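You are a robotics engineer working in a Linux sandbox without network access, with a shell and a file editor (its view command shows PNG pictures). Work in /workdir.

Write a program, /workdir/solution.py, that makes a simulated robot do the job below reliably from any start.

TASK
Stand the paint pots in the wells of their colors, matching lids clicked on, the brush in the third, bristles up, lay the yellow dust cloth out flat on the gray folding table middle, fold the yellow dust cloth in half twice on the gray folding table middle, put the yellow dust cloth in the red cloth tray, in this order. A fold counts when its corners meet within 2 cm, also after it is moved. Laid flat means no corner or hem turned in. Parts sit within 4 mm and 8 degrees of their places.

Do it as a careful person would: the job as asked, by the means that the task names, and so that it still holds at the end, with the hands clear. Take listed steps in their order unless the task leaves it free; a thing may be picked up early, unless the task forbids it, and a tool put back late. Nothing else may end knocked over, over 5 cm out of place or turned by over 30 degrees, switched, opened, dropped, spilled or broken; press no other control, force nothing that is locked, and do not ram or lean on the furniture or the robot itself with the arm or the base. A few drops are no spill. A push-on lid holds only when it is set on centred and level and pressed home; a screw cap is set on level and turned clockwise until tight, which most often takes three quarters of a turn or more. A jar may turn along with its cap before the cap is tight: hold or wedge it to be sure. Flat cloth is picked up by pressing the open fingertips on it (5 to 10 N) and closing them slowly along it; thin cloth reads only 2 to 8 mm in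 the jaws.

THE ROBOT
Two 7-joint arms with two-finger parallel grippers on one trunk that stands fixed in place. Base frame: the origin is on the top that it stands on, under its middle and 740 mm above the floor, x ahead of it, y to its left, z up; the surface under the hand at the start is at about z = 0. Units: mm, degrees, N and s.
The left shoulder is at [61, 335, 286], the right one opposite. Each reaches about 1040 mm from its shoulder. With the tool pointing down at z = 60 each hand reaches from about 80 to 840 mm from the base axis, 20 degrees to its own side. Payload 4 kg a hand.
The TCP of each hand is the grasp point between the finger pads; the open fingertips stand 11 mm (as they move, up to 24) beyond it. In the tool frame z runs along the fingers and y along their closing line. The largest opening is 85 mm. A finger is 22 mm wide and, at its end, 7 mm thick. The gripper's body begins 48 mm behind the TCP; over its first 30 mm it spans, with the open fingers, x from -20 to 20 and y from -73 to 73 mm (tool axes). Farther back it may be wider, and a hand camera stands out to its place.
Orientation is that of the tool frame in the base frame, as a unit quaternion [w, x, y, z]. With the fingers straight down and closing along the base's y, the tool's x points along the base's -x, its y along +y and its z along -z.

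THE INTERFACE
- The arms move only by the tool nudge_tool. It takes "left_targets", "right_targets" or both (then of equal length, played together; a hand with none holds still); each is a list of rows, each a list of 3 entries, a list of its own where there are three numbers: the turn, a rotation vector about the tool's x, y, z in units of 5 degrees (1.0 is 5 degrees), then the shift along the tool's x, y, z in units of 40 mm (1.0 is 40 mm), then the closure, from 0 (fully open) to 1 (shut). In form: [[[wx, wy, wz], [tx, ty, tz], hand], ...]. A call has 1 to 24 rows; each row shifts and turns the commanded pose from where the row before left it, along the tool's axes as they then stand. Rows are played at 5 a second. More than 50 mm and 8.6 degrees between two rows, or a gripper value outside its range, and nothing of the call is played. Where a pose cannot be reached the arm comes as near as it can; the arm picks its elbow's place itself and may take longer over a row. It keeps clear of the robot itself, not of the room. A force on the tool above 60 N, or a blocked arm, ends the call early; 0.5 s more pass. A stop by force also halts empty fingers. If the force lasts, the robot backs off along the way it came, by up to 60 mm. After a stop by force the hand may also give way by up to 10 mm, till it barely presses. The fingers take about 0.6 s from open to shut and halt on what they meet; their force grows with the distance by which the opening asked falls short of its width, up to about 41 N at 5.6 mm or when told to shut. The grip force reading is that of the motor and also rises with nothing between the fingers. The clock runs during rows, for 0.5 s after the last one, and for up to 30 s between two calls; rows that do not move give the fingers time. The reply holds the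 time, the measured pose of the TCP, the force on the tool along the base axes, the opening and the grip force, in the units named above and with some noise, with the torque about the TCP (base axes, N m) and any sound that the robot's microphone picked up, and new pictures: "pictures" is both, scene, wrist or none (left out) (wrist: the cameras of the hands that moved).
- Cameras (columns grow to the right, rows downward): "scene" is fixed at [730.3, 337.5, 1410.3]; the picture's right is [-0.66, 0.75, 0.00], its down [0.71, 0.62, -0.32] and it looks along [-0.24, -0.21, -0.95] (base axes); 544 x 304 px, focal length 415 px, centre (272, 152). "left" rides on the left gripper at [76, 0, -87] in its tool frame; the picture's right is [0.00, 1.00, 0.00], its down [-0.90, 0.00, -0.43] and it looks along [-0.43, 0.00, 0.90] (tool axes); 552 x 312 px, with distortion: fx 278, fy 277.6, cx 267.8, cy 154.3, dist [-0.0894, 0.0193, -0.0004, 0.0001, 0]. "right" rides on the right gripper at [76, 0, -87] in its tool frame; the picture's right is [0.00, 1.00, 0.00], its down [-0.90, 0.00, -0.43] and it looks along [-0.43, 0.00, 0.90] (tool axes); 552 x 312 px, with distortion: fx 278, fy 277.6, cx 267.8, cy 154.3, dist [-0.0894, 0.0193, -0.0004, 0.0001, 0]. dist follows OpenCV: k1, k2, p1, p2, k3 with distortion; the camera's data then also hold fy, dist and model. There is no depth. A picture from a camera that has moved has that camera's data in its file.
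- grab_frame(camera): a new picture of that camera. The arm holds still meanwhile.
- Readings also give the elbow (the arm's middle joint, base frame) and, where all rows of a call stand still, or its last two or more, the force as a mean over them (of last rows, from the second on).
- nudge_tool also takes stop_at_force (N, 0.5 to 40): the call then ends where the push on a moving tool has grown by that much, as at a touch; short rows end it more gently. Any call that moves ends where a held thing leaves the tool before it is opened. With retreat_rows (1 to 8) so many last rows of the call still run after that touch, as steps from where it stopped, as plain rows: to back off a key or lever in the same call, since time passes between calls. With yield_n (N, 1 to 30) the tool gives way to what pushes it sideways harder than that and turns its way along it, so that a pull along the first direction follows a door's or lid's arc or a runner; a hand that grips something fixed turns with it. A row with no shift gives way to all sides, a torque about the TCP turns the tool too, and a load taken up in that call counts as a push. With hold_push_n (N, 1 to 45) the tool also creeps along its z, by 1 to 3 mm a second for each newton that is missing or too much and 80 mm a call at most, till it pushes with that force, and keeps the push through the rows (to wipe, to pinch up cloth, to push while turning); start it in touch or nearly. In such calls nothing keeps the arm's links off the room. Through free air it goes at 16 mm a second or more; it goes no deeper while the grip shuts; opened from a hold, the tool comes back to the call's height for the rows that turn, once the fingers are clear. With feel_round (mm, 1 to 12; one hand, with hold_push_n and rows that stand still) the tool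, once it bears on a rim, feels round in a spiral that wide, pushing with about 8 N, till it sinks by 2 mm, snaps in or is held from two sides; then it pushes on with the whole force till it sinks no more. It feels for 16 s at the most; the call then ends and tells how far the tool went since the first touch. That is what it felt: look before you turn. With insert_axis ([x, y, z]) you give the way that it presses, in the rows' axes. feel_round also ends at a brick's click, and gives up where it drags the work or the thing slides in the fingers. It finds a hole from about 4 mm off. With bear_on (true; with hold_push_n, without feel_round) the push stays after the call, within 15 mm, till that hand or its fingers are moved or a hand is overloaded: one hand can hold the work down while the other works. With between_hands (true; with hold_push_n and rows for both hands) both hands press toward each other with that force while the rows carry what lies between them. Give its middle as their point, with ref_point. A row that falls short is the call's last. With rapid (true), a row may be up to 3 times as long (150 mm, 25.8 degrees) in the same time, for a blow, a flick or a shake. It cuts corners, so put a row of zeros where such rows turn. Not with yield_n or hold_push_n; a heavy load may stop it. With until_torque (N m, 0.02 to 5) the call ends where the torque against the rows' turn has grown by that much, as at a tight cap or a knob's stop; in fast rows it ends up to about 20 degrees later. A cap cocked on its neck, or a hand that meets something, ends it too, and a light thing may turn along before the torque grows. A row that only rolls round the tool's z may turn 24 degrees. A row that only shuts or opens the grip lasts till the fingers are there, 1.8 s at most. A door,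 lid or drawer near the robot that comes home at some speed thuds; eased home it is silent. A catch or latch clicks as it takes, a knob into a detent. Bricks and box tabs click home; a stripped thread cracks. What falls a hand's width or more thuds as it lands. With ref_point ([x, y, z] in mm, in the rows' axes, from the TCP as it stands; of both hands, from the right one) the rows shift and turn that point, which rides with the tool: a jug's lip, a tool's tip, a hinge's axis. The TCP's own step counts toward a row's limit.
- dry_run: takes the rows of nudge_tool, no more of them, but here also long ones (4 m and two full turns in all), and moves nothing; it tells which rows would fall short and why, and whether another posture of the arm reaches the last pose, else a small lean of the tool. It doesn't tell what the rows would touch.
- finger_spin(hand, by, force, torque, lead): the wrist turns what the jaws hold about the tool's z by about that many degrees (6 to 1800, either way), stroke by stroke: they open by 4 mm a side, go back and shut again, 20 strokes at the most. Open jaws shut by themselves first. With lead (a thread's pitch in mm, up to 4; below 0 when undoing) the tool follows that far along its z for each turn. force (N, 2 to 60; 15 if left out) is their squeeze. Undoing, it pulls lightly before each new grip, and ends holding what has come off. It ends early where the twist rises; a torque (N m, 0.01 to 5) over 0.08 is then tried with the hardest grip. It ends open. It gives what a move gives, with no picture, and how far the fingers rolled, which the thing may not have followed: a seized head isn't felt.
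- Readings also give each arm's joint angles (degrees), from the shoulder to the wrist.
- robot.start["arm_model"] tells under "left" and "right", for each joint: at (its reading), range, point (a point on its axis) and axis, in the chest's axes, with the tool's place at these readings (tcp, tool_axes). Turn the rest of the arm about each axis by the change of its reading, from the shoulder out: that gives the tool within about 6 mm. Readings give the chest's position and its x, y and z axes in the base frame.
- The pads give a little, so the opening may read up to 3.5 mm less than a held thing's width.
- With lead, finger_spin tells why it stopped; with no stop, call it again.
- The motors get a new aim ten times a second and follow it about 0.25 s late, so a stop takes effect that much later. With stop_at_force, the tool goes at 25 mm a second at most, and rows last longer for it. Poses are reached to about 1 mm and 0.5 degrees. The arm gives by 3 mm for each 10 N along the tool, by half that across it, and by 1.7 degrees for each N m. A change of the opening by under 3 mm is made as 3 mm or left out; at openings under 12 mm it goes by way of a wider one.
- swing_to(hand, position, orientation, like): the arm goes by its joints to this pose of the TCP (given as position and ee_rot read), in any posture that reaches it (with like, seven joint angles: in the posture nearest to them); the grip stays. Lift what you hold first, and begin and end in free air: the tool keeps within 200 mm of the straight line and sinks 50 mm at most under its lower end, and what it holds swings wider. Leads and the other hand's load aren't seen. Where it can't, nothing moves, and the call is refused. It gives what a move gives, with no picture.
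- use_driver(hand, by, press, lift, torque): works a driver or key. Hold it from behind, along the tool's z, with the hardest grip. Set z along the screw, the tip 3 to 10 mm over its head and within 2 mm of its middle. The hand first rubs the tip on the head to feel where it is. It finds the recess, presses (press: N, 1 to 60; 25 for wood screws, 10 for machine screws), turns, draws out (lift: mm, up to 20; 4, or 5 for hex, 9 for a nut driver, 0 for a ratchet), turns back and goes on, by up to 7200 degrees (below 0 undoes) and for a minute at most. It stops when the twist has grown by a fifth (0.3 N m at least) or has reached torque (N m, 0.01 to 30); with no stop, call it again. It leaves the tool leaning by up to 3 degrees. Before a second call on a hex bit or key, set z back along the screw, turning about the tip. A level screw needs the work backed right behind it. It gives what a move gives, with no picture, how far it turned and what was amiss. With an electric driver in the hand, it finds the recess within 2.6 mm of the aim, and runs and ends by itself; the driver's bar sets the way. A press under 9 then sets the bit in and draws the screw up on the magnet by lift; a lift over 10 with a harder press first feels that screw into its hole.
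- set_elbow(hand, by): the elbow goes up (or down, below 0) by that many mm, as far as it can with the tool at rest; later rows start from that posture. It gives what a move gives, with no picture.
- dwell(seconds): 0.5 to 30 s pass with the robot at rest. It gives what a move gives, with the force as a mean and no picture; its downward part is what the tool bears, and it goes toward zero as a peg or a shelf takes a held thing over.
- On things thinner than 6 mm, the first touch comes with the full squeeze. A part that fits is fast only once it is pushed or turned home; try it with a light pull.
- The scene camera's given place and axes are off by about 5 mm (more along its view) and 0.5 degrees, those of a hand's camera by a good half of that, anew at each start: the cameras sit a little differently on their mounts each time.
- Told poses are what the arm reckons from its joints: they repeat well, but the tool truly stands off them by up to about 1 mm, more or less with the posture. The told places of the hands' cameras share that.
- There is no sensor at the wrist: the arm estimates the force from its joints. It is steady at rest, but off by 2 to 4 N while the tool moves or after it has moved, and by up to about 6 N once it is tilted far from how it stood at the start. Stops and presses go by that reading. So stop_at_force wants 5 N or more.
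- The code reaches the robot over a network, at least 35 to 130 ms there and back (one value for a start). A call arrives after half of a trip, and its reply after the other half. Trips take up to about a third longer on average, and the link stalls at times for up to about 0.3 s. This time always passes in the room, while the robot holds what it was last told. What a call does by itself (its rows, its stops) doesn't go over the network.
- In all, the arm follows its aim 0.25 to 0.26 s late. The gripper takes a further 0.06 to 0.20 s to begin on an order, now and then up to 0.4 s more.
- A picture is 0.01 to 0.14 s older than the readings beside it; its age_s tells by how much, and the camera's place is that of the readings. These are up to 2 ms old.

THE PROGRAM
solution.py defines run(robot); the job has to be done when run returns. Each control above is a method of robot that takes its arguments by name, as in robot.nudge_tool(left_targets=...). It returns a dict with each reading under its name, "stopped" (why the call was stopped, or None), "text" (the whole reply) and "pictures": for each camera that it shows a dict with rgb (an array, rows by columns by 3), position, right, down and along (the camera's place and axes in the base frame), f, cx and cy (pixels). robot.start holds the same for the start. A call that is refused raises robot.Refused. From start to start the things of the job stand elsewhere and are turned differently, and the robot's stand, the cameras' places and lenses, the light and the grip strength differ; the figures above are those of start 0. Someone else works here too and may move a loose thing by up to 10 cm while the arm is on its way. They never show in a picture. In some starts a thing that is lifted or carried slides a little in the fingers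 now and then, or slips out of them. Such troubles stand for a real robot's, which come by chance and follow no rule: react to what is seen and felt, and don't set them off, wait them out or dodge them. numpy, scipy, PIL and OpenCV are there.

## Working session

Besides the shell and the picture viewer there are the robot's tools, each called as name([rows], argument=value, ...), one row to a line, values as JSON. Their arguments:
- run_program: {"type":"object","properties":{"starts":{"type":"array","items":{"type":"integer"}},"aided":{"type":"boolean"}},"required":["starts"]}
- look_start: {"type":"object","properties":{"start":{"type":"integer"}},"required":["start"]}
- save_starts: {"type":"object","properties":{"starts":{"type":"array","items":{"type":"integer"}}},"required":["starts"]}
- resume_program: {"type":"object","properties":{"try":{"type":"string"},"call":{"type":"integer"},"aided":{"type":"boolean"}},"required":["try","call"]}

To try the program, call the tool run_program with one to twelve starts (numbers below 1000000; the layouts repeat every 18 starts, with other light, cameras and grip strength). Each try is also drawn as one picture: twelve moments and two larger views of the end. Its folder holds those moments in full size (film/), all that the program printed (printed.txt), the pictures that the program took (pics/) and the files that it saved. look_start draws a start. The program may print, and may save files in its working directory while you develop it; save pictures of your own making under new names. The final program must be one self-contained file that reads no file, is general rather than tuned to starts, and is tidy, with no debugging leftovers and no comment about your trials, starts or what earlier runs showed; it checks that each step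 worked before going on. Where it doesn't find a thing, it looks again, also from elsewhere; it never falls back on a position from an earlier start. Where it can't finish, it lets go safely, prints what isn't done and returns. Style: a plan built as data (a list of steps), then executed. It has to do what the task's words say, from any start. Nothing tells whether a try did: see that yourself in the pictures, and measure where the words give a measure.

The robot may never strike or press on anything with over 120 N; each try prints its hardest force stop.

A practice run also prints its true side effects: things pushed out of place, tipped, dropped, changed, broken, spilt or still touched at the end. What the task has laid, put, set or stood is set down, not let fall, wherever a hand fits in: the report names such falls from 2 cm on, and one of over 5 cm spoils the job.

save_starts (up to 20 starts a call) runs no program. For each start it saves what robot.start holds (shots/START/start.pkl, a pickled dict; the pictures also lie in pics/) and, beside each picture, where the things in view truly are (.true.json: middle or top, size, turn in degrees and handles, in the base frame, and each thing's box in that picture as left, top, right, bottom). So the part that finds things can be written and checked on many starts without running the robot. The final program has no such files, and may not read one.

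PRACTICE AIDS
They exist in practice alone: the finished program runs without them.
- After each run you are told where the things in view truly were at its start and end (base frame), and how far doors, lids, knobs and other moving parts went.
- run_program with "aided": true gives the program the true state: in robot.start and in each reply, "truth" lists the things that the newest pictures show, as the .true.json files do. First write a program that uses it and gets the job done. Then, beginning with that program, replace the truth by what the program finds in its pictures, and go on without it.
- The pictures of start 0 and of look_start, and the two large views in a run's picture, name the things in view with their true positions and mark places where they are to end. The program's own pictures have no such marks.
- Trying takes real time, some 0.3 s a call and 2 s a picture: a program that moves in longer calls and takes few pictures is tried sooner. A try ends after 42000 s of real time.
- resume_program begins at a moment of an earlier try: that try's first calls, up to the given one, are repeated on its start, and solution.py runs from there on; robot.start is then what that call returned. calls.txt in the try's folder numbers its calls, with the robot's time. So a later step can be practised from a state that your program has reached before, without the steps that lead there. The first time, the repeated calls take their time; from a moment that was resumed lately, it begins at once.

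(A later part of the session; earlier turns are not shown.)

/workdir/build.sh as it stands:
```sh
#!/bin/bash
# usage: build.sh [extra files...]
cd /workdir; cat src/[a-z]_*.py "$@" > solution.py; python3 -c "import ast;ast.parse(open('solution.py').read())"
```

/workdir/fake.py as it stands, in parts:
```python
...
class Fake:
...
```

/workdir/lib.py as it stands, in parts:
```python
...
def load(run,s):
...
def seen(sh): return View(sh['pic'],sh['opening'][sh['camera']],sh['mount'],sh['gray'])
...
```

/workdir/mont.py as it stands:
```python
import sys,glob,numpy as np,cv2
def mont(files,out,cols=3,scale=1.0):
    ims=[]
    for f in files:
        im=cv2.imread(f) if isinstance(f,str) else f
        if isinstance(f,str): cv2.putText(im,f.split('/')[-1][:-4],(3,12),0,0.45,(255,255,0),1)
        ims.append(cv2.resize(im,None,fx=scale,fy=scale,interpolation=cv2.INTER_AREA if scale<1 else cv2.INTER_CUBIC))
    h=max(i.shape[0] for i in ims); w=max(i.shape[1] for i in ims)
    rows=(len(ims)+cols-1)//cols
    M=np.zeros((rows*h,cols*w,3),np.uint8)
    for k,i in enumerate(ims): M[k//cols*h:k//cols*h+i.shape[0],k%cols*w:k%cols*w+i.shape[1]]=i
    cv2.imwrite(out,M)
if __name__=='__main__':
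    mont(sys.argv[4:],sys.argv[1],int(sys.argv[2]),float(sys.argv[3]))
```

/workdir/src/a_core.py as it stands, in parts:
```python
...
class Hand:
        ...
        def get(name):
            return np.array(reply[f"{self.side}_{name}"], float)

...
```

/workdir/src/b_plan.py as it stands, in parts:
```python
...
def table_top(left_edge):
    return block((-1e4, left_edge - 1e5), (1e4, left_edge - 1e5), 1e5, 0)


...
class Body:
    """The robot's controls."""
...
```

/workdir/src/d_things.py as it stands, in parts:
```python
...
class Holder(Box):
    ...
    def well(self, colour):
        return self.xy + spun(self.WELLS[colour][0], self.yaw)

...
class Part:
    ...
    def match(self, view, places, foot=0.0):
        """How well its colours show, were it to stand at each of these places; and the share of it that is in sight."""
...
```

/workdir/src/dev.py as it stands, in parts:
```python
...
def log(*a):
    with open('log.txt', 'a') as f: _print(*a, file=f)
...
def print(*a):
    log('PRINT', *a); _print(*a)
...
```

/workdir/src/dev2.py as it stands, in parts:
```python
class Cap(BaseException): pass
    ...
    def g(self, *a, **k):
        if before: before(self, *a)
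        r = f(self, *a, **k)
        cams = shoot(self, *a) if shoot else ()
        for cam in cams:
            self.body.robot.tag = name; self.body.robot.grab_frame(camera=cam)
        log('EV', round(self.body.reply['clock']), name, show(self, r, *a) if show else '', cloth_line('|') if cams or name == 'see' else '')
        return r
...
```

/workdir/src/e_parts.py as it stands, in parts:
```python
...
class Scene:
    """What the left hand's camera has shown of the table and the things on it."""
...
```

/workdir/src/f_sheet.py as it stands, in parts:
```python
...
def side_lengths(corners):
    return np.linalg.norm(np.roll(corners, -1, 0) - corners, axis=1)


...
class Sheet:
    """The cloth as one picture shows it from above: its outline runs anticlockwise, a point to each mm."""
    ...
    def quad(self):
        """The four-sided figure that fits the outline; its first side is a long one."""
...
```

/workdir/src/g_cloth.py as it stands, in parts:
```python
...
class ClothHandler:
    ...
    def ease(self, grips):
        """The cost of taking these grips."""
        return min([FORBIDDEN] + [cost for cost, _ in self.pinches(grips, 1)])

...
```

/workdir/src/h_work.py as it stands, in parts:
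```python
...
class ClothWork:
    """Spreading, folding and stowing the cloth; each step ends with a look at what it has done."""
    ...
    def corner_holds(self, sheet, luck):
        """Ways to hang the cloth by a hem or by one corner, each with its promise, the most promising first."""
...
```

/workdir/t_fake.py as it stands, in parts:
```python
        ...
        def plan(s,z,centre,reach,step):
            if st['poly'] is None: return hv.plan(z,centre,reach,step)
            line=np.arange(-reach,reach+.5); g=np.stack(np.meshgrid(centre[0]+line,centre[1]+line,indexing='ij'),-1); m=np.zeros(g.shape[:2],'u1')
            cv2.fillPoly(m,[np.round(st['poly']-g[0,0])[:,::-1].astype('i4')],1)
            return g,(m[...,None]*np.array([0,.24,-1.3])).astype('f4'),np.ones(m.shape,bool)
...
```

```bash
cd /workdir; cat t_o.py; cat t_shots.py; grep -h "^EV" runs/033_start180/log.txt | cut -c1-200 | sed -n 20,75p
```

```text
"""t_o.py RUN cols res start:n,n -> ortho views"""
import sys
from lib import *
run,cols,res=sys.argv[1],int(sys.argv[2]),float(sys.argv[3]); ims=[]
for a in sys.argv[4:]:
    s,ns=a.split(':'); S=load(run,s)
    for n in ns.split(','):
        sh=S[int(n)]; v=seen(sh); C=np.array(sh['truth']['yellow dust cloth']['own_corners']); z=Sheet(v,C.mean(0)[:2]); z.view=v
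        ims.append(sheet_img(z,f'{s}:{n}',half=float(__import__("os").environ.get('H',235)),res=res,C=C)[0])
mont(ims,'v/a.png',cols)
"""t_shots.py RUN cols scale start:n,n ... -> raw shots with the true corners"""
import sys
from lib import *
run,cols,k=sys.argv[1],int(sys.argv[2]),float(sys.argv[3]); ims=[]
for a in sys.argv[4:]:
    s,ns=a.split(':'); S=load(run,s)
    for n in ns.split(','):
        for sh in ([S[int(n)]] if n.isdigit() else [x for x in S if x['tag'].startswith(n.replace('_',' '))]):
            im=cv2.resize(np.ascontiguousarray(sh['pic']['rgb'][...,::-1]),None,fx=k,fy=k,interpolation=cv2.INTER_CUBIC if k>1 else cv2.INTER_AREA); c=sh['truth'].get('yellow dust cloth')
            if c and sh['camera']!='scene':
                v=View(sh['pic'],85,sh['mount'] if sh['camera']=='left' else np.zeros(6),np.ones(3))
                for i,p in enumerate(v.pixels(np.array(c['own_corners']))):
                    if np.isfinite(p).all() and abs(p).max()<2000: dots(im,p,(255,0,0),k,2); cv2.putText(im,str(i),tuple((p*k+4).astype(int).tolist()),0,.4,(255,0,0))
            cv2.putText(im,f"{s}:{sh['n']} {sh['camera'][0]} {sh['tag'][:22]} {sh['opening'].get(sh['camera'],'')}",(3,12),0,.45,(0,0,255),1); ims.append(im)
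mont(ims,'v/a.png',cols)
EV 489 stretch False 3@21 1@43 by [13 64] 
EV 506 stretch True 3@113 1@43 by [13 64] 
EV 524 stretch True 0@19 2@37 by [42  2] 
EV 531 see [325,231,301,217] w16.0 c10.9 | n52 open 0.78 top 22 z [1,2,1,1] 03:321 12:239 01:244 23:174 02:378 13:312
EV 531 stretch False 3@20 1@37 by [13 67] 
EV 531 stretch False 3@109 1@37 by [13 67] 
EV 531 stretch False 1@127 1@37 by [13 67] 
EV 547 stretch True 0@19 2@36 by [26  5] 
EV 559 see [316,230,306,212] w15.1 c13.4 | n53 open 0.76 top 22 z [1,1,1,1] 03:312 12:242 01:243 23:172 02:379 13:305
EV 580 pinch [4.5 2.8] rl o40 2@47 3@35 span 243 cost 9 at [230 100] c-45 | n55 open 0.68 top 41 z [1,1,5,9] 03:279 12:206 01:241 23:173 02:348 13:282
EV 591 change_span taut 207 gain -36 
EV 603 glide [3.8, 2.8] | n56 open 0.75 top 43 z [1,1,6,21] 03:296 12:254 01:221 23:182 02:348 13:331
EV 640 see [321,218,326,240] w16.6 c6.9 | n57 open 0.84 top 25 z [1,1,1,1] 03:331 12:295 01:222 23:174
EV 654 stretch True 2@37 3@19 by [32 32] 
EV 675 stretch True 0@21 1@18 by [21 21] 
EV 688 see [321,213,328,250] w17.3 c8.0 | n58 open 0.85 top 18 z [1,1,1,1] 03:330 12:287 01:232 23:173
EV 710 pinch [4.5 2.8] rl o40 2@45 3@33 span 243 cost 8 at [230 100] c-45 | n60 open 0.75 top 43 z [1,1,13,8] 03:288 12:259 01:230 23:172 02:340 13:336
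EV 721 change_span taut 213 gain -30 
EV 733 glide [3.8, 2.8] | n61 open 0.76 top 42 z [1,1,3,15] 03:294 12:260 01:227 23:181 02:346 13:340
EV 748 see [324,216,332,241] w18.0 c10.1 | n62 open 0.85 top 19 z [1,1,1,1] 03:334 12:295 01:229 23:177
EV 762 stretch True 2@38 3@21 by [33 33] 
EV 762 stretch False 0@19 1@19 by [21 21] 
EV 762 stretch False 0@19 1@64 by [21 21] 
EV 762 stretch False 0@74 1@19 by [21 21] 
EV 762 stretch False 0@19 1@113 by [21 21] 
EV 762 stretch False 1@105 1@19 by [21 21] 
EV 773 see [325,219,331,246] w13.5 c8.2 | n63 open 0.86 top 19 z [1,1,1,1] 03:334 12:291 01:228 23:174
EV 786 stretch True 2@37 3@20 by [32 32] 
EV 786 stretch False 0@18 1@19 by [19 19] 
EV 786 stretch False 0@18 1@63 by [19 19] 
EV 786 stretch False 0@73 1@19 by [19 19] 
EV 786 stretch False 0@18 1@113 by [19 19] 
EV 786 stretch False 1@105 1@19 by [19 19] 
EV 798 see [324,219,329,248] w11.8 c10.5 | n64 open 0.86 top 19 z [1,1,1,2] 03:334 12:291 01:228 23:172
EV 815 pinch [2.8 2.8] rl o40 2@40 3@34 span 243 cost 10 at [230 100] c-60 | n66 open 0.75 top 40 z [1,1,4,10] 03:290 12:280 01:227 23:196 02:371 13:338
EV left the tool hang<glide<g
EV 834 change_span taut 263 gain 20 
EV 844 glide [2.8, 0.0] | n67 open 0.42 top 39 z [9,1,1,1] 01:63
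EV left the tool set_down<lay<spread
EV 884 see [326,149,272,102] w26.6 c25.4 | n69 open 0.42 top 30 z [5,1,1,1] 01:56
EV 915 pinch [2.4 3.5] rl o40 1@12 2@17 span 240 cost 14 at [230 100] c-45 | n71 open 0.37 top 49 z [5,1,8,1] 01:56
EV 925 change_span taut 264 gain 24 
EV 934 glide [2.4, 3.5] | n72 open 0.6 top 46 z [1,1,11,2] 03:302 12:294 01:169 23:115 02:351 13:306
EV 952 see [276,227,283,223] w24.5 c22.0 | n74 open 0.68 top 34 z [2,1,1,2] 03:316 12:267 01:179 23:136 02:333 13:326
EV 952 stretch False 3@24 1@5 by [19 94] 
EV 952 stretch False 3@106 1@5 by [19 94] 
EV 952 stretch False 2@147 1@5 by [19 94] 
EV 952 stretch False 0@18 2@27 by [ 0 57] 
EV 952 stretch False 0@111 2@27 by [13 44] 
EV 952 stretch False 2@140 2@27 by [13 44] 
EV 952 stretch False 0@18 1@5 by [10 65] 
EV 952 stretch False 0@56 1@5 by [ 4 71] 
EV 952 stretch False 1@84 1@5 by [12 62] 
EV 952 stretch False 2@27 3@24 by [78 16] 
EV 952 stretch False 2@27 3@49 by [78 16] 
EV 952 stretch False 2@27 2@52 by [78 16] 
```

```bash
cd /workdir; python3 t_o.py 033 4 1.2 180:57,62,64 187:$(grep -h "^EV.* see " runs/033_start187/log.txt | awk '$2>660 && $2<960' | grep -o " n[0-9]* " | tr -d ' n' | head -5 | paste -sd,); grep -h "^EV" runs/033_start187/log.txt | awk '$2>560' | grep -v "stretch False" | cut -c1-200; grep -h "^EV" runs/033_start180/log.txt | awk '$2>930' | grep -v "stretch False" | cut -c1-200
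```

```text
EV left the tool drag<g<slide_to_edge
EV left the tool drag<g<slide_to_edge
EV left the tool drag<g<slide_to_edge
EV stow [3.6]  | n62 open 0.25 top 33 z [26,26,29,30] SPREAD 21 T[0, 1]
EV 568 see [173,137,162,147] w2.6 c12.1 r1.2 | n63 open 0.26 top 33 z [5,5,6,11] SPREAD 18 T[0, 1]
EV 568 ALL DONE | n63 open 0.26 top 33 z [5,5,6,11] SPREAD 18 T[0, 1]
EV 574 see [174,136,161,145] w3.0 c12.2 | n65 open 0.26 top 33 z [5,5,6,11] SPREAD 18 T[0, 1]
EV 587 pinch [2.1] r o36 1@84 span 0 cost 0 at [280 150] c90 | n66 open 0.25 top 41 z [5,5,6,12] SPREAD 29 T[0, 1]
EV 599 glide [2.1] | n67 open 0.52 top 46 z [6,1,1,1] 01:54
EV 615 see [273,204,319,146] w19.6 c42.3 | n68 open 0.53 top 41 z [1,1,1,1] 01:51
EV 642 pinch [3.3 2.4] lr o40 2@69 3@34 span 243 cost 9 at [230 120] c-45 | n70 open 0.46 top 40 z [1,1,18,8] 01:50
EV 652 change_span taut 158 gain -85 
EV 666 glide [2.7, 2.4] | n71 open 0.67 top 44 z [1,1,21,18] 03:296 12:259 01:211 23:123 02:302 13:336
EV 686 see [326,184,337,227] w7.4 c11.8 | n72 open 0.75 top 23 z [1,1,1,1] 03:337 12:263 01:210 23:132 02:305 13:368
EV 706 pinch [2.7 2.4] rl o40 2@55 3@35 span 243 cost 11 at [230 120] c-45 | n74 open 0.67 top 42 z [1,1,26,9] 03:288 12:255 01:215 23:119 02:294 13:331
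EV 716 change_span taut 167 gain -76 
EV 732 glide [2.7, 2.4] | n75 open 0.68 top 43 z [1,1,24,17] 03:294 12:265 01:215 23:117 02:299 13:340
EV 753 see [326,181,330,224] w4.3 c7.4 | n77 open 0.74 top 22 z [1,1,1,1] 03:331 12:267 01:212 23:129 02:305 13:367
EV 784 pinch [2.4 2.4] rl o40 1@26 2@48 span 304 cost 19 at [250 150] c-30 | n79 open 0.68 top 41 z [1,7,1,1] 03:334 12:250 01:201 23:114 02:294 13:348
EV 796 change_span taut 323 gain 19 
EV 805 glide [2.4, 2.4] | n80 open 0.58 top 43 z [2,9,1,1] 03:324 12:239 01:172 23:140 02:302 13:332
EV 823 see [327,241,345,127] w11.7 c12.4 | n82 open 0.68 top 19 z [2,5,1,1] 03:326 12:255 01:228 23:136 02:304 13:362
EV 852 pinch [2.4 2.7] lr o40 0@33 1@14 span 243 cost 14 at [270  60] c-90 | n84 open 0.67 top 41 z [14,4,1,1] 03:296 12:248 01:218 23:138 02:288 13:349
EV 858 change_span taut 226 gain -17 
EV 871 glide [2.4, 2.1] | n85 open 0.74 top 43 z [24,8,13,1] 03:293 12:254 01:250 23:238 02:348 13:381
EV 885 see [325,250,318,214] w4.6 c6.3 | n86 open 0.8 top 25 z [1,2,9,1] 03:330 12:305 01:247 23:196
EV 896 stretch True 0@21 1@21 by [18 18] 
EV 913 stretch True 2@9 3@20 by [34 34] 
EV 921 see [329,248,328,223] w4.1 c7.9 | n87 open 0.85 top 22 z [1,1,1,1] 03:332 12:308 01:252 23:208
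EV 931 stretch True 0@20 1@20 by [17 17] 
EV 937 see [329,251,321,219] w2.6 c4.0 | n88 open 0.83 top 20 z [1,1,3,1] 03:333 12:310 01:248 23:204
EV 960 pinch [5.1 2.4] lr o40 2@20 3@33 span 243 cost 28 at [270 120] c30 | n90 open 0.74 top 43 z [2,4,22,8] 03:292 12:275 01:260 23:205 02:350 13:381
EV 978 change_span taut 254 gain 11 
EV 986 glide [0.0, 2.4] | n91 open 0.41 top 47 z [9,1,1,20] 03:293 12:86 01:78 23:145 02:153 13:231
EV 1005 see [349,155,232,134] w11.9 c21.0 | n92 open 0.43 top 46 z [10,1,1,1] 03:326 12:86 01:79 23:173 02:154 13:258
EV 1028 pinch [2.1 2.4] rl o40 2@74 3@33 span 191 cost 12 at [230  90] c-45 | n94 open 0.37 top 47 z [9,1,1,12] 03:282 12:77 01:77 23:146 02:141 13:222
EV 1037 change_span taut 183 gain -8 
EV 1046 glide [2.1, 2.4] | n95 open 0.42 top 55 z [1,24,1,20] 03:211 12:144 01:122 23:164 02:109 13:298
EV 1067 see [224,190,232,218] w26.2 c36.3 | n97 open 0.51 top 35 z [1,23,1,1] 03:208 12:152 01:199 23:163 02:146 13:312
EV 1086 pinch [6.9 2.4] rl o40 2@71 3@36 span 191 cost 16 at [210  90] c-60 | n99 open 0.48 top 49 z [1,24,1,12] 03:183 12:166 01:204 23:128 02:143 13:290
EV CAP
EV left the tool hang<glide<g
EV left the tool hang<glide<g
EV left the tool hang<glide<g
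EV left the tool set_down<lay<spread
EV 934 glide [2.4, 3.5] | n72 open 0.6 top 46 z [1,1,11,2] 03:302 12:294 01:169 23:115 02:351 13:306
EV 952 see [276,227,283,223] w24.5 c22.0 | n74 open 0.68 top 34 z [2,1,1,2] 03:316 12:267 01:179 23:136 02:333 13:326
EV 967 stretch True 1@5 2@27 by [30 30] 
EV 975 see [250,223,342,228] w30.4 c28.3 | n76 open 0.72 top 33 z [5,1,1,2] 03:313 12:296 01:197 23:117 02:350 13:331
EV 996 pinch [2.4 3.8] rl o40 1@27 2@17 span 304 cost 16 at [250 100] c-45 | n78 open 0.66 top 43 z [2,1,23,2] 03:318 12:290 01:183 23:123 02:351 13:325
EV 1005 change_span taut 317 gain 13 
EV 1016 glide [2.4, 3.8] | n79 open 0.68 top 46 z [1,14,26,2] 03:331 12:299 01:168 23:170 02:361 13:354
EV 1034 see [330,209,333,214] w7.6 c8.9 | n81 open 0.79 top 18 z [1,11,1,2] 03:335 12:303 01:199 23:173 02:366 13:372
EV 1059 pinch [3.1 2.4] rl o40 2@39 3@36 span 243 cost 24 at [270 100] c30 | n83 open 0.74 top 41 z [1,10,3,10] 03:291 12:292 01:218 23:195 02:367 13:347
EV 1069 change_span taut 234 gain -9 
EV 1078 glide [1.8, 2.4] | n84 open 0.77 top 43 z [1,11,1,31] 03:297 12:274 01:228 23:188 02:347 13:356
EV left the tool set_down<lay<spread
EV CAP
```

View /workdir/v/a.png

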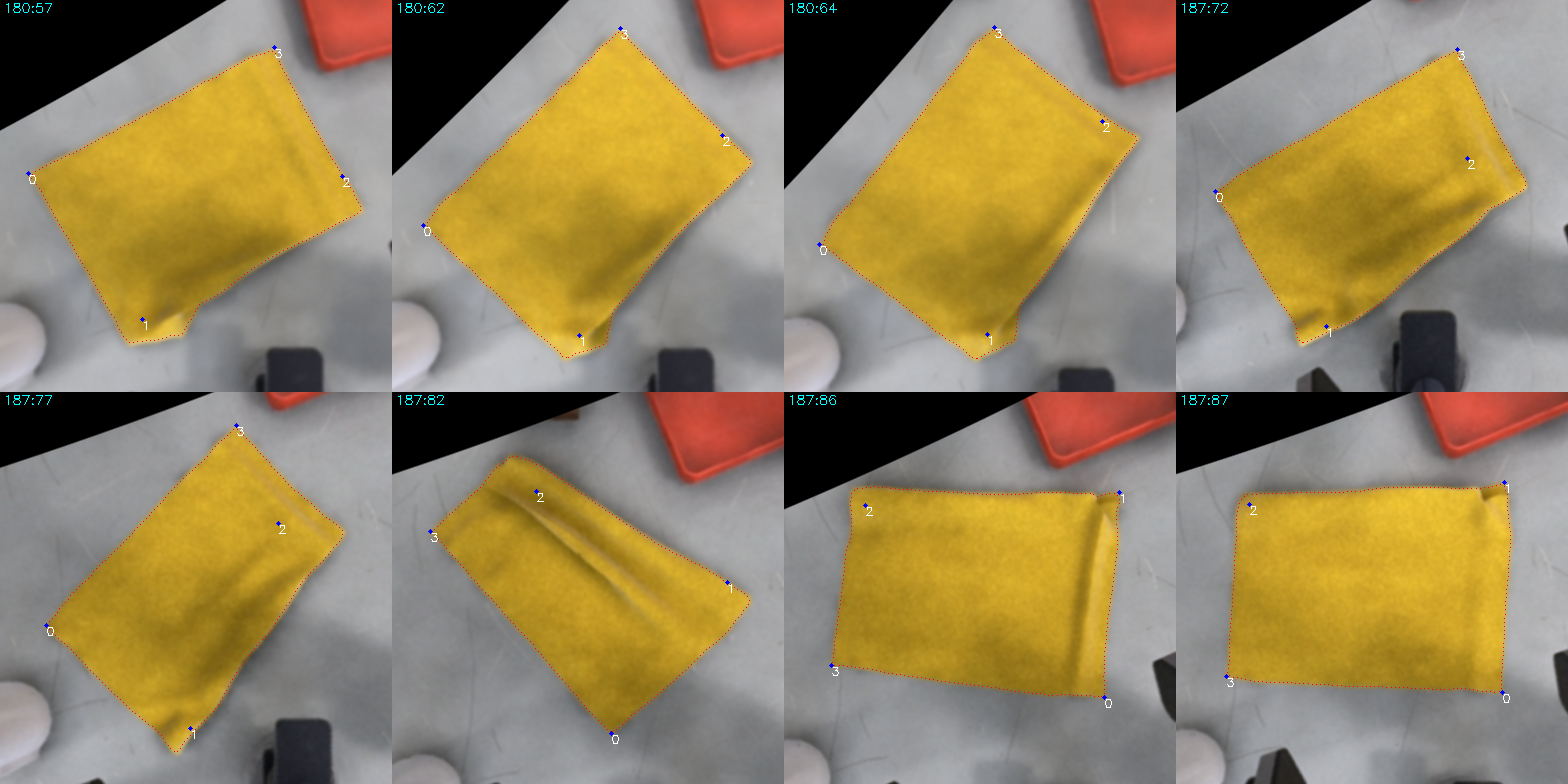

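```bash
cd /workdir; ./build.sh >/dev/null; cat lib.py | head -80; cat t_round.py | head -50; cat t_fake.py
```

```text
import glob,pickle,numpy as np,cv2
from mont import mont
exec(''.join(open(f).read() for f in sorted(glob.glob('/workdir/src/[a-z]_*.py'))))
np.set_printoptions(precision=2,suppress=True,linewidth=200)
STARTS=(12,28,48,46,84,64,120,138,156,174,192,210)
def shots(run,s): return pickle.load(open(f'/workdir/runs/{run}_start{s}/shots.pkl','rb'))
def gray_of(S):
    sh=S[0]; v=View(sh['pic'],85,np.zeros(6),np.ones(3)); g,_,ok=v.plan(0,(500,340),140,5); return np.median(sample(v.rgb,v.pixels(np.dstack([g,0*g[...,0]])))[ok],0)
def view_of(sh,gray,mount=np.zeros(6)): return View(sh['pic'],sh['opening'][sh['camera']],mount,gray)
def canvas(v,k=2,gain=110): return cv2.resize(np.clip(v.light[...,::-1]*gain,0,255).astype('u1'),None,fx=k,fy=k,interpolation=cv2.INTER_CUBIC)
def dots(im,px,col=(255,0,0),k=2,r=1):
    for p in np.reshape(px,(-1,2)): cv2.circle(im,tuple(np.round(((p+.5)*k-.5)*16).astype(int).tolist()),r*16,col,-1,cv2.LINE_AA,4)
def all_parts(): return [Pot('green paint pot','green'),Pot('cream paint pot','cream'),Lid('green pot lid','green'),Lid('cream pot lid','cream'),Brush('stubby touch-up brush','handle')]
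def layout(n):
    import json; T={}
    for f in glob.glob(f'/workdir/shots/{n%18}/**/*.true.json',recursive=True):
        d=json.load(open(f)); d=d if isinstance(d,list) else d.get('things',d)
        for t in d: T[t['name']]=t
    return T
def sheet_img(sh,label='',half=230,res=1.15,C=None,extra=None):
    c=sh.centre; g=np.arange(-half,half,res); X,Y=np.meshgrid(c[0]-g,c[1]-g,indexing='ij'); v=sh.view
    im=np.clip(sample(v.light,v.pixels(np.dstack([X,Y,0*X+2])))[...,::-1]*140,0,255).astype('u1').copy()
    to=lambda p:(int(round((c[1]-p[1]+half)/res)),int(round((c[0]-p[0]+half)/res)))
    for p in sh.outline[::5]: cv2.circle(im,to(p),0,(0,0,255),-1)
    for k,p in enumerate(C if C is not None else []): cv2.circle(im,to(p),2,(255,0,0),-1); cv2.putText(im,str(k),to(np.array(p[:2])+(-12,0)),0,.4,(255,255,255))
    cv2.putText(im,label,(3,12),0,.45,(255,255,0),1)
    return im,to
def load(run,s):
    out=[]
    with open(f'/workdir/runs/{run}_start{s}/shots.pk','rb') as f:
        while True:
            try: out.append(pickle.load(f))
            except EOFError: break
    for sh in out:
        if sh['gray'] is None and len(out)>1: sh['gray']=out[1]['gray']
    return out
def seen(sh): return View(sh['pic'],sh['opening'][sh['camera']],sh['mount'],sh['gray'])
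def starts_of(run): return sorted(int(d.split('start')[1]) for d in glob.glob(f'/workdir/runs/{run}_start*') if d.split('start')[1].isdigit())
import re,glob,sys,collections,numpy as np
out=collections.defaultdict(list)
for run in sys.argv[1:]:
  for d in sorted(glob.glob(f'runs/{run}_start*')):
    try: L=open(d+'/log.txt').read().split('\n')
    except: continue
    t=0; state=None; line=[]
    for l in L:
        m=re.match(r'\[(\d+\.\d)\]',l)
        if m: t=float(m.group(1))
        if l.startswith('EV') and ' see ' in l and state is None and not line: state=('start',t,0); line.append(f'{t:.0f}')
        if l.startswith('EV') and ' pinch ' in l and state and 'F1' not in l and 'F2' not in l: state=(state[0],state[1],state[2]+1)
        if l.startswith('EV') and 'pinch F1' in l and state:
            out[state[0]].append((t-state[1],state[2],1)); line.append(f'[{state[0]} {t-state[1]:.0f}s {state[2]}]'); state=None
        if l.startswith('PRINT') or 'ALL DONE' in l:
            why='done' if 'ALL DONE' in l else l.split(': ')[-1][:22]
            if state is None: state=(why,t,0)
            else: line.append('!'+why)
    if state: out[state[0]].append((t-state[1],state[2],0)); line.append(f'[{state[0]} >{t-state[1]:.0f}s {state[2]}]')
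    print(run,d.split('start')[1],'L%d'%(int(d.split('start')[1])%18),' '.join(line))
for k,v in out.items():
    v=np.array(v); print(f'{k:24s} n {len(v)} finished {v[:,2].sum():.0f} total/finished {v[:,0].sum()/max(1,v[:,2].sum()):.0f} median {np.median(v[v[:,2]==1,0]) if v[:,2].any() else 0:.0f}')
import sys,os,time,pickle
os.environ['OMP_NUM_THREADS']='1'
import lib,numpy as np,cv2
from fake import Fake
src=open('solution.py').read()
HV={}
for L,items in pickle.load(open('heaps.pk','rb')).items():
    v=lib.View.__new__(lib.View); v.__dict__=items[0][1]; HV[L]=v
for n in map(int,sys.argv[1:]):
    M={}; exec(src,M); globals().update({k:v for k,v in M.items() if k in 'Body Scene ClothWork ClothHandler rectangle spun Trouble table_top Sheet Corner bearing unit tip_of apart'.split()})
    r=Fake(n,M); b=Body(r); sc=Scene(b); T=r.T; hc=np.array(T['pot holder']['centre'][:2]); sc.middle=hc-(400,34); b.table=table_top(sc.middle[1]+450)
    sc.holder.xy=hc; sc.tray.xy=np.array(T['red cloth tray']['centre'][:2]); sc.tray.yaw=T['red cloth tray']['yaw']; sc.tray.find=lambda *a:True
    for p in sc.parts.values(): p.xy=sc.holder.well(p.colour); p.foot=47 if 'lid' in p.name else 5
    st=dict(poly=None,lays=0,t=time.time()); hv=HV.get(n%18); C=np.array(T['yellow dust cloth']['own_corners'])[:,:2]; LAYS=int(os.environ.get('LAYS',1))
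    if hv is None: st['poly']=C
    class V:
        def plan(s,z,centre,reach,step):
            if st['poly'] is None: return hv.plan(z,centre,reach,step)
            line=np.arange(-reach,reach+.5); g=np.stack(np.meshgrid(centre[0]+line,centre[1]+line,indexing='ij'),-1); m=np.zeros(g.shape[:2],'u1')
            cv2.fillPoly(m,[np.round(st['poly']-g[0,0])[:,::-1].astype('i4')],1)
            return g,(m[...,None]*np.array([0,.24,-1.3])).astype('f4'),np.ones(m.shape,bool)
    sc.shoot=V
    W=ClothWork(sc); H=W.handler; glide,drag,pinch,tf=H.glide,H.drag,H.pinch,W.tray_flight; out=[]
    def _glide(p):
        glide(p); Q=p.shape; h=p.hold
        if h.body is None: st['poly']=rectangle(Q.mean(0),p.course,h.length+4,h.width+(3 if h.width>200 else 0))
        elif len(h.grips)==2:
            w=272 if h.width<300 else 332; P=rectangle(Q.mean(0),p.course,604-w,w); st['lays']+=1
            if st['lays']<LAYS or h.span<235: 
                P=np.roll(P,-int(os.environ.get('K',0)),0); P=np.vstack([P[0]+unit(P[3]-P[0])*30,P[0]+unit(P[1]-P[0])*30,P[1:]])
            elif os.environ.get('SLACK'): st['true']=P.copy(); P[:2]+=(P[[3,2]]-P[:2])*[[.05],[.1]]
            st['poly']=P
        else: st['poly']=np.array([(Q[0]+Q[1])/2,Q[0]*.4+Q[3]*.6,(Q[2]+Q[3])/2,Q[1]*.6+Q[2]*.4])
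    def _pinch(p,force):
        hold=p.hold; k='fold' if hold.body is None else f'{len(hold.grips)}c s{hold.span:.0f}'
        at=''.join(f' {np.argmin(d)}@{d.min():.0f}' for g in hold.grips for d in [np.linalg.norm(C-g.xy,axis=1)]) if st['poly'] is None else ''
        out.append(f"{k}{at}: {p.cost:.0f} at {p.shape.mean(0).round().astype(int)} c{p.course:.0f} o{H.outside(p.shape):.2f} {time.time()-st['t']:.0f}s"); st['t']=time.time()
        pinch(p,force); return np.array([5.,5.] if force>12 else [2.5]*len(hold.grips))
    W.wings=lambda fl: np.full((2,2),100.)
    def _drag(c,g): drag(c,g); st['poly']=g
    def _tf():
        k,o=tf(); st['poly']=rectangle(sc.tray.xy,sc.tray.yaw,168,139); out.append(f'tray:{b.rate({b.left:k[None]})[0]:.0f}'); return k,o
    def spy(o,name,then=None):
        f=getattr(o,name)
        def g(*a):
            t=r.r['clock']; x=f(*a); out.append(f"{name} {x if isinstance(x,bool) else x is not None} {r.r['clock']-t:.0f}s")
            if then and x: then()
            return x
        setattr(o,name,g)
    spy(H,'stretch',lambda:st.update(poly=st.get('true',st['poly']))); spy(H,'stroke'); spy(W,'turn_over')
    H.glide,H.pinch,H.drag,W.tray_flight=_glide,_pinch,_drag,_tf
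    sw=r.swing_to
    def _sw(**k):
        f=sys._getframe(2); names=[]; g=f.f_locals.get('goals'); hs=f.f_locals['self'].hands
        while f and len(names)<5: names.append(f.f_code.co_name); f=f.f_back
        out.append('SWING'+(f"\n {k['hand']} {names[2:]} from {[(h.aim[:6].round().astype(int).tolist(),np.degrees(h.joints).round().astype(int).tolist()) for h in hs]} to {[(h.side,p[:6].round().astype(int).tolist()) for h,p in g.items()]}\n" if os.environ.get('V') else '')); return sw(**k)
    r.swing_to=_sw; pat=H.pat
    def _pat(*a,**k):
        t=r.r['clock']; pat(*a,**k)
        if t==r.r['clock']: out.append('NOPAT')
        elif len(a[0]) not in (10,6,1): out.append('split')
    H.pat=_pat
    try:
        seq=dict(l=(W.lay_flat,),h=(W.lay_flat,W.fold_once,W.lay_flat,W.fold_once),q=(W.lay_flat,W.fold_once,W.fold_again,W.lay_flat),t=(W.lay_flat,W.fold_once,W.fold_again,W.stow,W.lay_flat))
        for f in seq.get(os.environ.get('SEQ'),(W.lay_flat,W.fold_once,W.press_crease,W.fold_again,W.stow)): f()
    except M['Trouble'] as t: out.append(f'TROUBLE {t}')
    print(n,'' if hv else '(true)',sc.middle.astype(int),round(r.r['clock']),'s |',' | '.join(out),flush=True)
```

```bash
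cd /workdir; cat > t_hems.py <<'E'
"""t_hems.py RUN start:n,n -> the holds on offer"""
import sys,os
os.environ['OMP_NUM_THREADS']='1'
import lib
from lib import *
from fake import Fake
run=sys.argv[1]
for a in sys.argv[2:]:
    s,ns=a.split(':'); S=load(run,s); n=int(s)%18
    r=Fake(n,vars(lib)); b=Body(r); sc=Scene(b); T=r.T; hc=np.array(T['pot holder']['centre'][:2]); sc.middle=hc-(400,34); b.table=table_top(sc.middle[1]+450)
    sc.holder.xy=hc; sc.tray.xy=np.array(T['red cloth tray']['centre'][:2]); sc.tray.yaw=T['red cloth tray']['yaw']
    for p in sc.parts.values(): p.xy=sc.holder.well(p.colour); p.foot=47 if 'lid' in p.name else 5
    W=ClothWork(sc)
    for k in ns.split(','):
        sh=S[int(k)]; C=np.array(sh['truth']['yellow dust cloth']['own_corners'])[:,:2]; z=Sheet(seen(sh),C.mean(0))
        print(s,k,'mid',sc.middle.astype(int),'C',C.astype(int).tolist(),side_lengths(z.quad()).round())
        for w,h in W.corner_holds(z,1.0)[:9]:
            f=W.handler.plan(h)
            print('   ',' '.join(f'{np.argmin(d)}@{d.min():.0f}' for g in h.grips for d in [np.linalg.norm(C-g.xy,axis=1)]),f'span {h.span:.0f} worth {w:.3f} doubt {-25*math.log(w+1e-9):.0f} ease {W.handler.ease(h.grips):.0f}', f'cost {f.cost:.0f}' if f else None)
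E
(python3 t_hems.py 033 180:58,64,81 > /tmp/h1.txt 2>&1 &) ; python3 t_hems.py 033 187:72,77,88; sleep 5; cat /tmp/h1.txt
```

```text
187 72 mid [200 150] C [[201, 249], [39, 116], [241, -53], [372, -41]] [326. 184. 337. 227.]
    3@35 0@33 span 304 worth 0.674 doubt 10 ease 4 cost 19
    2@56 3@35 span 243 worth 0.554 doubt 15 ease 0 cost 11
    3@35 0@33 span 286 worth 0.303 doubt 30 ease 4 cost 19
    3@35 0@32 span 286 worth 0.303 doubt 30 ease 5 cost 25
    0@32 1@9 span 243 worth 0.300 doubt 30 ease 5 cost 22
    1@31 2@48 span 304 worth 0.300 doubt 30 ease 1 cost 22
    2@48 3@35 span 225 worth 0.249 doubt 35 ease 1 cost 11
    2@56 3@35 span 225 worth 0.249 doubt 35 ease 1 cost 12
    0@32 1@42 span 191 worth 0.174 doubt 44 ease 5 cost 21
187 77 mid [200 150] C [[173, 291], [50, 118], [295, 12], [413, 63]] [326. 181. 330. 224.]
    3@34 0@33 span 304 worth 0.671 doubt 10 ease 100 None
    2@56 3@35 span 243 worth 0.499 doubt 17 ease 1 cost 10
    0@31 1@7 span 243 worth 0.409 doubt 22 ease 100 None
    1@27 2@47 span 304 worth 0.355 doubt 26 ease 1 cost 19
    3@35 0@33 span 286 worth 0.302 doubt 30 ease 100 None
    3@34 0@31 span 286 worth 0.302 doubt 30 ease 100 None
    2@47 3@35 span 225 worth 0.224 doubt 37 ease 0 cost 9
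    2@56 3@34 span 225 worth 0.224 doubt 37 ease 2 cost 13
    0@33 1@7 span 225 worth 0.184 doubt 42 ease 100 None
187 88 mid [200 150] C [[150, -49], [398, -58], [377, 251], [176, 283]] [329. 251. 321. 219.]
    3@33 0@33 span 304 worth 0.597 doubt 13 ease 100 None
    2@20 3@33 span 243 worth 0.595 doubt 13 ease 2 cost 28
    3@33 0@33 span 286 worth 0.269 doubt 33 ease 100 None
    3@33 0@33 span 286 worth 0.269 doubt 33 ease 100 None
    2@20 3@33 span 225 worth 0.268 doubt 33 ease 2 cost 17
    2@20 3@33 span 225 worth 0.268 doubt 33 ease 1 cost 22
    2@20 3@33 span 191 worth 0.182 doubt 43 ease 100 None
    1@38 2@20 span 291 worth 0.161 doubt 46 ease 0 cost 15
    0@33 1@47 span 191 worth 0.153 doubt 47 ease 0 cost 10
180 58 mid [200 100] C [[260, 305], [85, 152], [276, -62], [428, 21]] [321. 213. 328. 250.]
    2@45 3@34 span 243 worth 0.842 doubt 4 ease 0 cost 8
    3@34 0@33 span 304 worth 0.650 doubt 11 ease 3 cost 24
    2@18 3@34 span 225 worth 0.379 doubt 24 ease 0 cost 7
    2@45 3@34 span 225 worth 0.379 doubt 24 ease 0 cost 8
    0@34 1@12 span 243 worth 0.372 doubt 25 ease 2 cost 21
    3@34 0@33 span 286 worth 0.293 doubt 31 ease 3 cost 23
    3@34 0@34 span 286 worth 0.293 doubt 31 ease 2 cost 18
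    1@32 2@18 span 304 worth 0.218 doubt 38 ease 5 cost 23
    2@15 3@34 span 191 worth 0.188 doubt 42 ease 0 cost 8
180 64 mid [200 100] C [[194, 307], [86, 106], [342, -32], [455, 98]] [324. 219. 329. 248.]
    2@39 3@34 span 243 worth 0.777 doubt 6 ease 0 cost 8
    3@34 0@34 span 304 worth 0.668 doubt 10 ease 100 None
    0@34 1@10 span 243 worth 0.423 doubt 21 ease 3 None
    2@17 3@34 span 225 worth 0.350 doubt 26 ease 0 cost 7
    2@39 3@34 span 225 worth 0.350 doubt 26 ease 1 cost 8
    3@34 0@34 span 286 worth 0.301 doubt 30 ease 100 None
    3@34 0@34 span 286 worth 0.301 doubt 30 ease 100 None
    0@34 1@34 span 243 worth 0.202 doubt 40 ease 100 None
    0@34 1@10 span 225 worth 0.191 doubt 41 ease 3 None
180 81 mid [200 100] C [[80, 29], [239, -91], [426, 147], [309, 274]] [330. 209. 333. 214.]
    2@39 3@36 span 243 worth 0.729 doubt 8 ease 1 cost 24
    3@36 0@33 span 304 worth 0.692 doubt 9 ease 100 None
    0@33 1@5 span 243 worth 0.655 doubt 11 ease 100 None
    1@21 2@13 span 304 worth 0.508 doubt 17 ease 0 cost 16
    2@13 3@36 span 225 worth 0.328 doubt 28 ease 1 cost 10
    2@39 3@36 span 225 worth 0.328 doubt 28 ease 0 cost 15
    3@36 0@33 span 286 worth 0.311 doubt 29 ease 100 None
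    3@36 0@33 span 286 worth 0.311 doubt 29 ease 100 None
    0@33 1@5 span 225 worth 0.295 doubt 31 ease 100 None
```

```bash
cd /workdir; cat > /tmp/lays.py <<'E'
import glob,re,sys,collections,numpy as np
rows=[]
for r in '026 027 028 030 031 032 033'.split():
    for d in sorted(glob.glob(f'runs/{r}_start*')):
        L=[l.strip() for l in open(d+'/log.txt') if l.startswith('EV') or l.startswith('PRINT')]
        prev=None; cur=None
        for l in L:
            m=re.match(r'EV (\d+) pinch (\[.*?\]) (\w+) o(\d+) ((?:\d@\d+ ?)+) span (\d+) cost (\d+)',l)
            if m:
                if cur and cur.get('after') is not None: prev=cur
                g=[tuple(map(int,x.split('@'))) for x in m.group(5).split()]
                cur=dict(run=r,s=d.split('start')[1],t=int(m.group(1)),g=g,span=int(m.group(6)),held=[float(x) for x in m.group(2)[1:-1].split()],prev=prev,gain=None,after=None,before=last,cost=int(m.group(7))); rows.append(cur); continue
            if 'pinch F1' in l or 'pinch F2' in l: prev=cur=None
            m=re.search(r'gain (-?\d+)',l)
            if m and cur and cur['gain'] is None: cur['gain']=int(m.group(1))
            if 'put_back' in l and cur: cur['miss']=True; cur=prev
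            m=re.search(r' see (?:PART )?\[(.*?)\].* open ([\d.]+)',l)
            if m:
                last=(float(m.group(2)),list(map(int,m.group(1).split(','))))
                if cur: cur['after']=last
rows=[x for x in rows if x['after'] and not x.get('miss')]
print(len(rows))
def show(name,R):
    if R: a=np.array([x['after'][0] for x in R]); b=np.array([x['before'][0] for x in R]); print(f'{name:40s} n {len(R):3d} before {b.mean():.2f} after {a.mean():.2f} >=.93: {(a>=.93).mean():.2f} >=.97: {(a>=.97).mean():.2f}')
same=lambda x: x['prev'] and {i for i,_ in x['g']}=={i for i,_ in x['prev']['g']}
two=[x for x in rows if len(x['g'])==2]
for lo,hi in ((-200,-14),(-14,0),(0,18),(18,99)):
    show(f'own gain {lo}..{hi}',[x for x in two if x['gain'] is not None and lo<=x['gain']<hi])
    P=[x for x in two if x['prev'] and x['prev']['gain'] is not None and lo<=x['prev']['gain']<hi]
    show(f'   next same',[x for x in P if same(x)]); show(f'   next other',[x for x in P if not same(x)])
for lo,hi in ((0,.45),(.45,.65),(.65,.88),(.88,2)):
    for nm,f in (('1c',lambda x:x['span']==0),('191',lambda x:0<x['span']<215),('243',lambda x:215<=x['span']<260),('304',lambda x:x['span']>=260)):
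        show(f'before {lo}..{hi} {nm}',[x for x in rows if lo<=x['before'][0]<hi and f(x)])
print()
for x in two:
    if .65<=x['before'][0]<.88 and min(sorted(x['before'][1])[2:])>300: print(x['run'],x['s'],x['t'],x['before'],x['g'],x['span'],x['held'],x['gain'],'same' if same(x) else '',x['after'])
E
python3 /tmp/lays.py
```

```text
644
own gain -200..-14                       n  52 before 0.45 after 0.65 >=.93: 0.15 >=.97: 0.06
   next same                             n  11 before 0.69 after 0.71 >=.93: 0.27 >=.97: 0.18
   next other                            n  38 before 0.62 after 0.80 >=.93: 0.50 >=.97: 0.34
own gain -14..0                          n  34 before 0.53 after 0.76 >=.93: 0.21 >=.97: 0.15
   next same                             n  10 before 0.81 after 0.87 >=.93: 0.40 >=.97: 0.30
   next other                            n  20 before 0.70 after 0.86 >=.93: 0.45 >=.97: 0.35
own gain 0..18                           n 249 before 0.71 after 0.89 >=.93: 0.70 >=.97: 0.61
   next same                             n  47 before 0.87 after 0.92 >=.93: 0.79 >=.97: 0.68
   next other                            n  99 before 0.82 after 0.89 >=.93: 0.72 >=.97: 0.63
own gain 18..99                          n 191 before 0.68 after 0.81 >=.93: 0.47 >=.97: 0.40
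   next same                             n  38 before 0.81 after 0.88 >=.93: 0.63 >=.97: 0.58
   next other                            n 105 before 0.75 after 0.87 >=.93: 0.53 >=.97: 0.46
before 0..0.45 1c                        n  38 before 0.27 after 0.45 >=.93: 0.00 >=.97: 0.00
before 0..0.45 191                       n  62 before 0.33 after 0.57 >=.93: 0.08 >=.97: 0.06
before 0..0.45 243                       n  92 before 0.33 after 0.79 >=.93: 0.50 >=.97: 0.40
before 0..0.45 304                       n  11 before 0.38 after 0.54 >=.93: 0.00 >=.97: 0.00
before 0.45..0.65 1c                     n  21 before 0.51 after 0.44 >=.93: 0.00 >=.97: 0.00
before 0.45..0.65 191                    n  31 before 0.52 after 0.63 >=.93: 0.13 >=.97: 0.06
before 0.45..0.65 243                    n  80 before 0.52 after 0.78 >=.93: 0.39 >=.97: 0.33
before 0.45..0.65 304                    n  13 before 0.54 after 0.90 >=.93: 0.69 >=.97: 0.69
before 0.65..0.88 191                    n  15 before 0.75 after 0.85 >=.93: 0.27 >=.97: 0.20
before 0.65..0.88 243                    n  75 before 0.79 after 0.90 >=.93: 0.57 >=.97: 0.52
before 0.65..0.88 304                    n  20 before 0.77 after 0.92 >=.93: 0.60 >=.97: 0.55
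before 0.88..2 191                       n   8 before 0.93 after 0.94 >=.93: 0.75 >=.97: 0.38
before 0.88..2 243                       n 159 before 0.96 after 0.97 >=.93: 0.87 >=.97: 0.74
before 0.88..2 304                       n  19 before 0.96 after 0.94 >=.93: 0.74 >=.97: 0.63

026 68 559 (0.65, [389, 46, 337, 269]) [(3, 7), (1, 32)] 191 [3.2, 2.4] None  (0.68, [323, 131, 313, 275])
026 68 618 (0.68, [323, 131, 313, 275]) [(1, 34), (0, 35)] 225 [2.4, 2.4] None  (0.98, [330, 272, 317, 272])
026 74 689 (0.77, [333, 202, 321, 230]) [(0, 30), (1, 33)] 243 [1.6, 2.3] None  (1.0, [332, 273, 328, 274])
026 75 267 (0.87, [332, 246, 332, 227]) [(2, 34), (3, 32)] 243 [2.7, 2.4] None same (1.0, [332, 276, 333, 270])
026 76 296 (0.76, [328, 213, 328, 211]) [(0, 34), (1, 34)] 243 [2.9, 2.9] None  (1.0, [324, 267, 334, 277])
026 80 261 (0.81, [336, 207, 322, 239]) [(0, 36), (1, 34)] 243 [2.0, 2.4] None  (0.99, [334, 273, 319, 273])
027 93 254 (0.81, [317, 243, 329, 215]) [(2, 34), (3, 33)] 243 [2.7, 2.7] 12 same (1.0, [328, 279, 326, 270])
027 94 265 (0.68, [329, 207, 314, 171]) [(0, 64), (1, 37)] 243 [2.7, 2.3] -81  (0.61, [276, 185, 278, 204])
028 108 280 (0.84, [305, 219, 331, 248]) [(0, 36), (1, 70)] 191 [2.3, 2.3] 1  (0.81, [300, 231, 323, 240])
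028 98 240 (0.83, [333, 205, 325, 249]) [(0, 33), (1, 33)] 243 [2.5, 2.5] 0  (0.9, [277, 270, 304, 274])
030 131 992 (0.85, [318, 279, 302, 215]) [(2, 34), (3, 22)] 243 [3.2, 1.9] -4  (0.84, [288, 242, 336, 245])
030 135 526 (0.76, [323, 187, 329, 282]) [(3, 34), (1, 58)] 191 [2.6, 2.6] 12  (0.79, [298, 281, 252, 237])
031 140 948 (0.79, [340, 275, 328, 165]) [(2, 31), (3, 20)] 225 [2.5, 2.5] 6  (0.93, [317, 255, 320, 277])
031 140 1078 (0.81, [333, 225, 325, 216]) [(3, 35), (0, 41)] 304 [2.5, 4.0] 17 same (0.72, [338, 214, 322, 184])
031 140 1133 (0.72, [338, 214, 322, 184]) [(2, 32), (3, 39)] 191 [2.8, 2.0] 0  (0.81, [322, 245, 287, 242])
031 141 421 (0.65, [108, 323, 341, 230]) [(0, 32), (1, 39)] 243 [2.9, 3.5] 20  (0.85, [311, 277, 253, 272])
031 143 913 (0.78, [334, 280, 376, 97]) [(0, 34), (1, 33)] 243 [2.5, 2.5] 1  (1.0, [334, 274, 329, 273])
031 144 406 (0.82, [331, 277, 348, 155]) [(0, 33), (1, 34)] 243 [2.3, 2.6] 17  (0.89, [306, 275, 274, 270])
031 147 1038 (0.87, [320, 266, 322, 226]) [(2, 39), (3, 34)] 243 [2.5, 3.2] -4 same (0.83, [312, 279, 307, 211])
031 147 1092 (0.83, [312, 279, 307, 211]) [(2, 35), (3, 47)] 191 [2.5, 2.5] 21 same (0.91, [322, 265, 315, 260])
031 150 637 (0.83, [317, 237, 329, 226]) [(2, 35), (3, 32)] 243 [2.4, 2.8] 0  (0.93, [311, 247, 324, 278])
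031 151 493 (0.87, [327, 212, 337, 267]) [(0, 37), (1, 33)] 225 [2.5, 2.8] -5 same (0.86, [322, 212, 333, 267])
031 151 559 (0.86, [322, 212, 333, 267]) [(3, 26), (0, 36)] 304 [2.5, 2.5] 15  (0.78, [331, 207, 320, 224])
031 151 628 (0.78, [331, 207, 320, 224]) [(1, 33), (2, 30)] 286 [2.5, 2.5] 5  (0.97, [333, 269, 327, 269])
031 151 883 (0.77, [331, 208, 333, 207]) [(1, 34), (2, 33)] 304 [2.5, 2.5] 15  (0.9, [335, 235, 313, 256])
033 180 580 (0.76, [316, 230, 306, 212]) [(2, 47), (3, 35)] 243 [4.5, 2.8] -36  (0.85, [321, 213, 328, 250])
033 180 710 (0.85, [321, 213, 328, 250]) [(2, 45), (3, 33)] 243 [4.5, 2.8] -30 same (0.86, [324, 219, 329, 248])
033 180 815 (0.86, [324, 219, 329, 248]) [(2, 40), (3, 34)] 243 [2.8, 2.8] 20 same (0.42, [326, 149, 272, 102])
033 183 719 (0.76, [330, 211, 316, 211]) [(0, 33), (1, 31)] 196 [2.5, 3.6] 24  (0.94, [331, 255, 326, 256])
033 187 706 (0.75, [326, 184, 337, 227]) [(2, 55), (3, 35)] 243 [2.7, 2.4] -76 same (0.74, [326, 181, 330, 224])
033 187 784 (0.74, [326, 181, 330, 224]) [(1, 26), (2, 48)] 304 [2.4, 2.4] 19  (0.68, [327, 241, 345, 127])
033 187 852 (0.68, [327, 241, 345, 127]) [(0, 33), (1, 14)] 243 [2.4, 2.7] -17  (0.83, [329, 251, 321, 219])
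033 187 960 (0.83, [329, 251, 321, 219]) [(2, 20), (3, 33)] 243 [5.1, 2.4] 11  (0.43, [349, 155, 232, 134])
033 189 892 (0.78, [316, 225, 323, 213]) [(3, 36), (0, 37)] 304 [2.8, 2.3] 5  (0.99, [327, 273, 333, 271])
```

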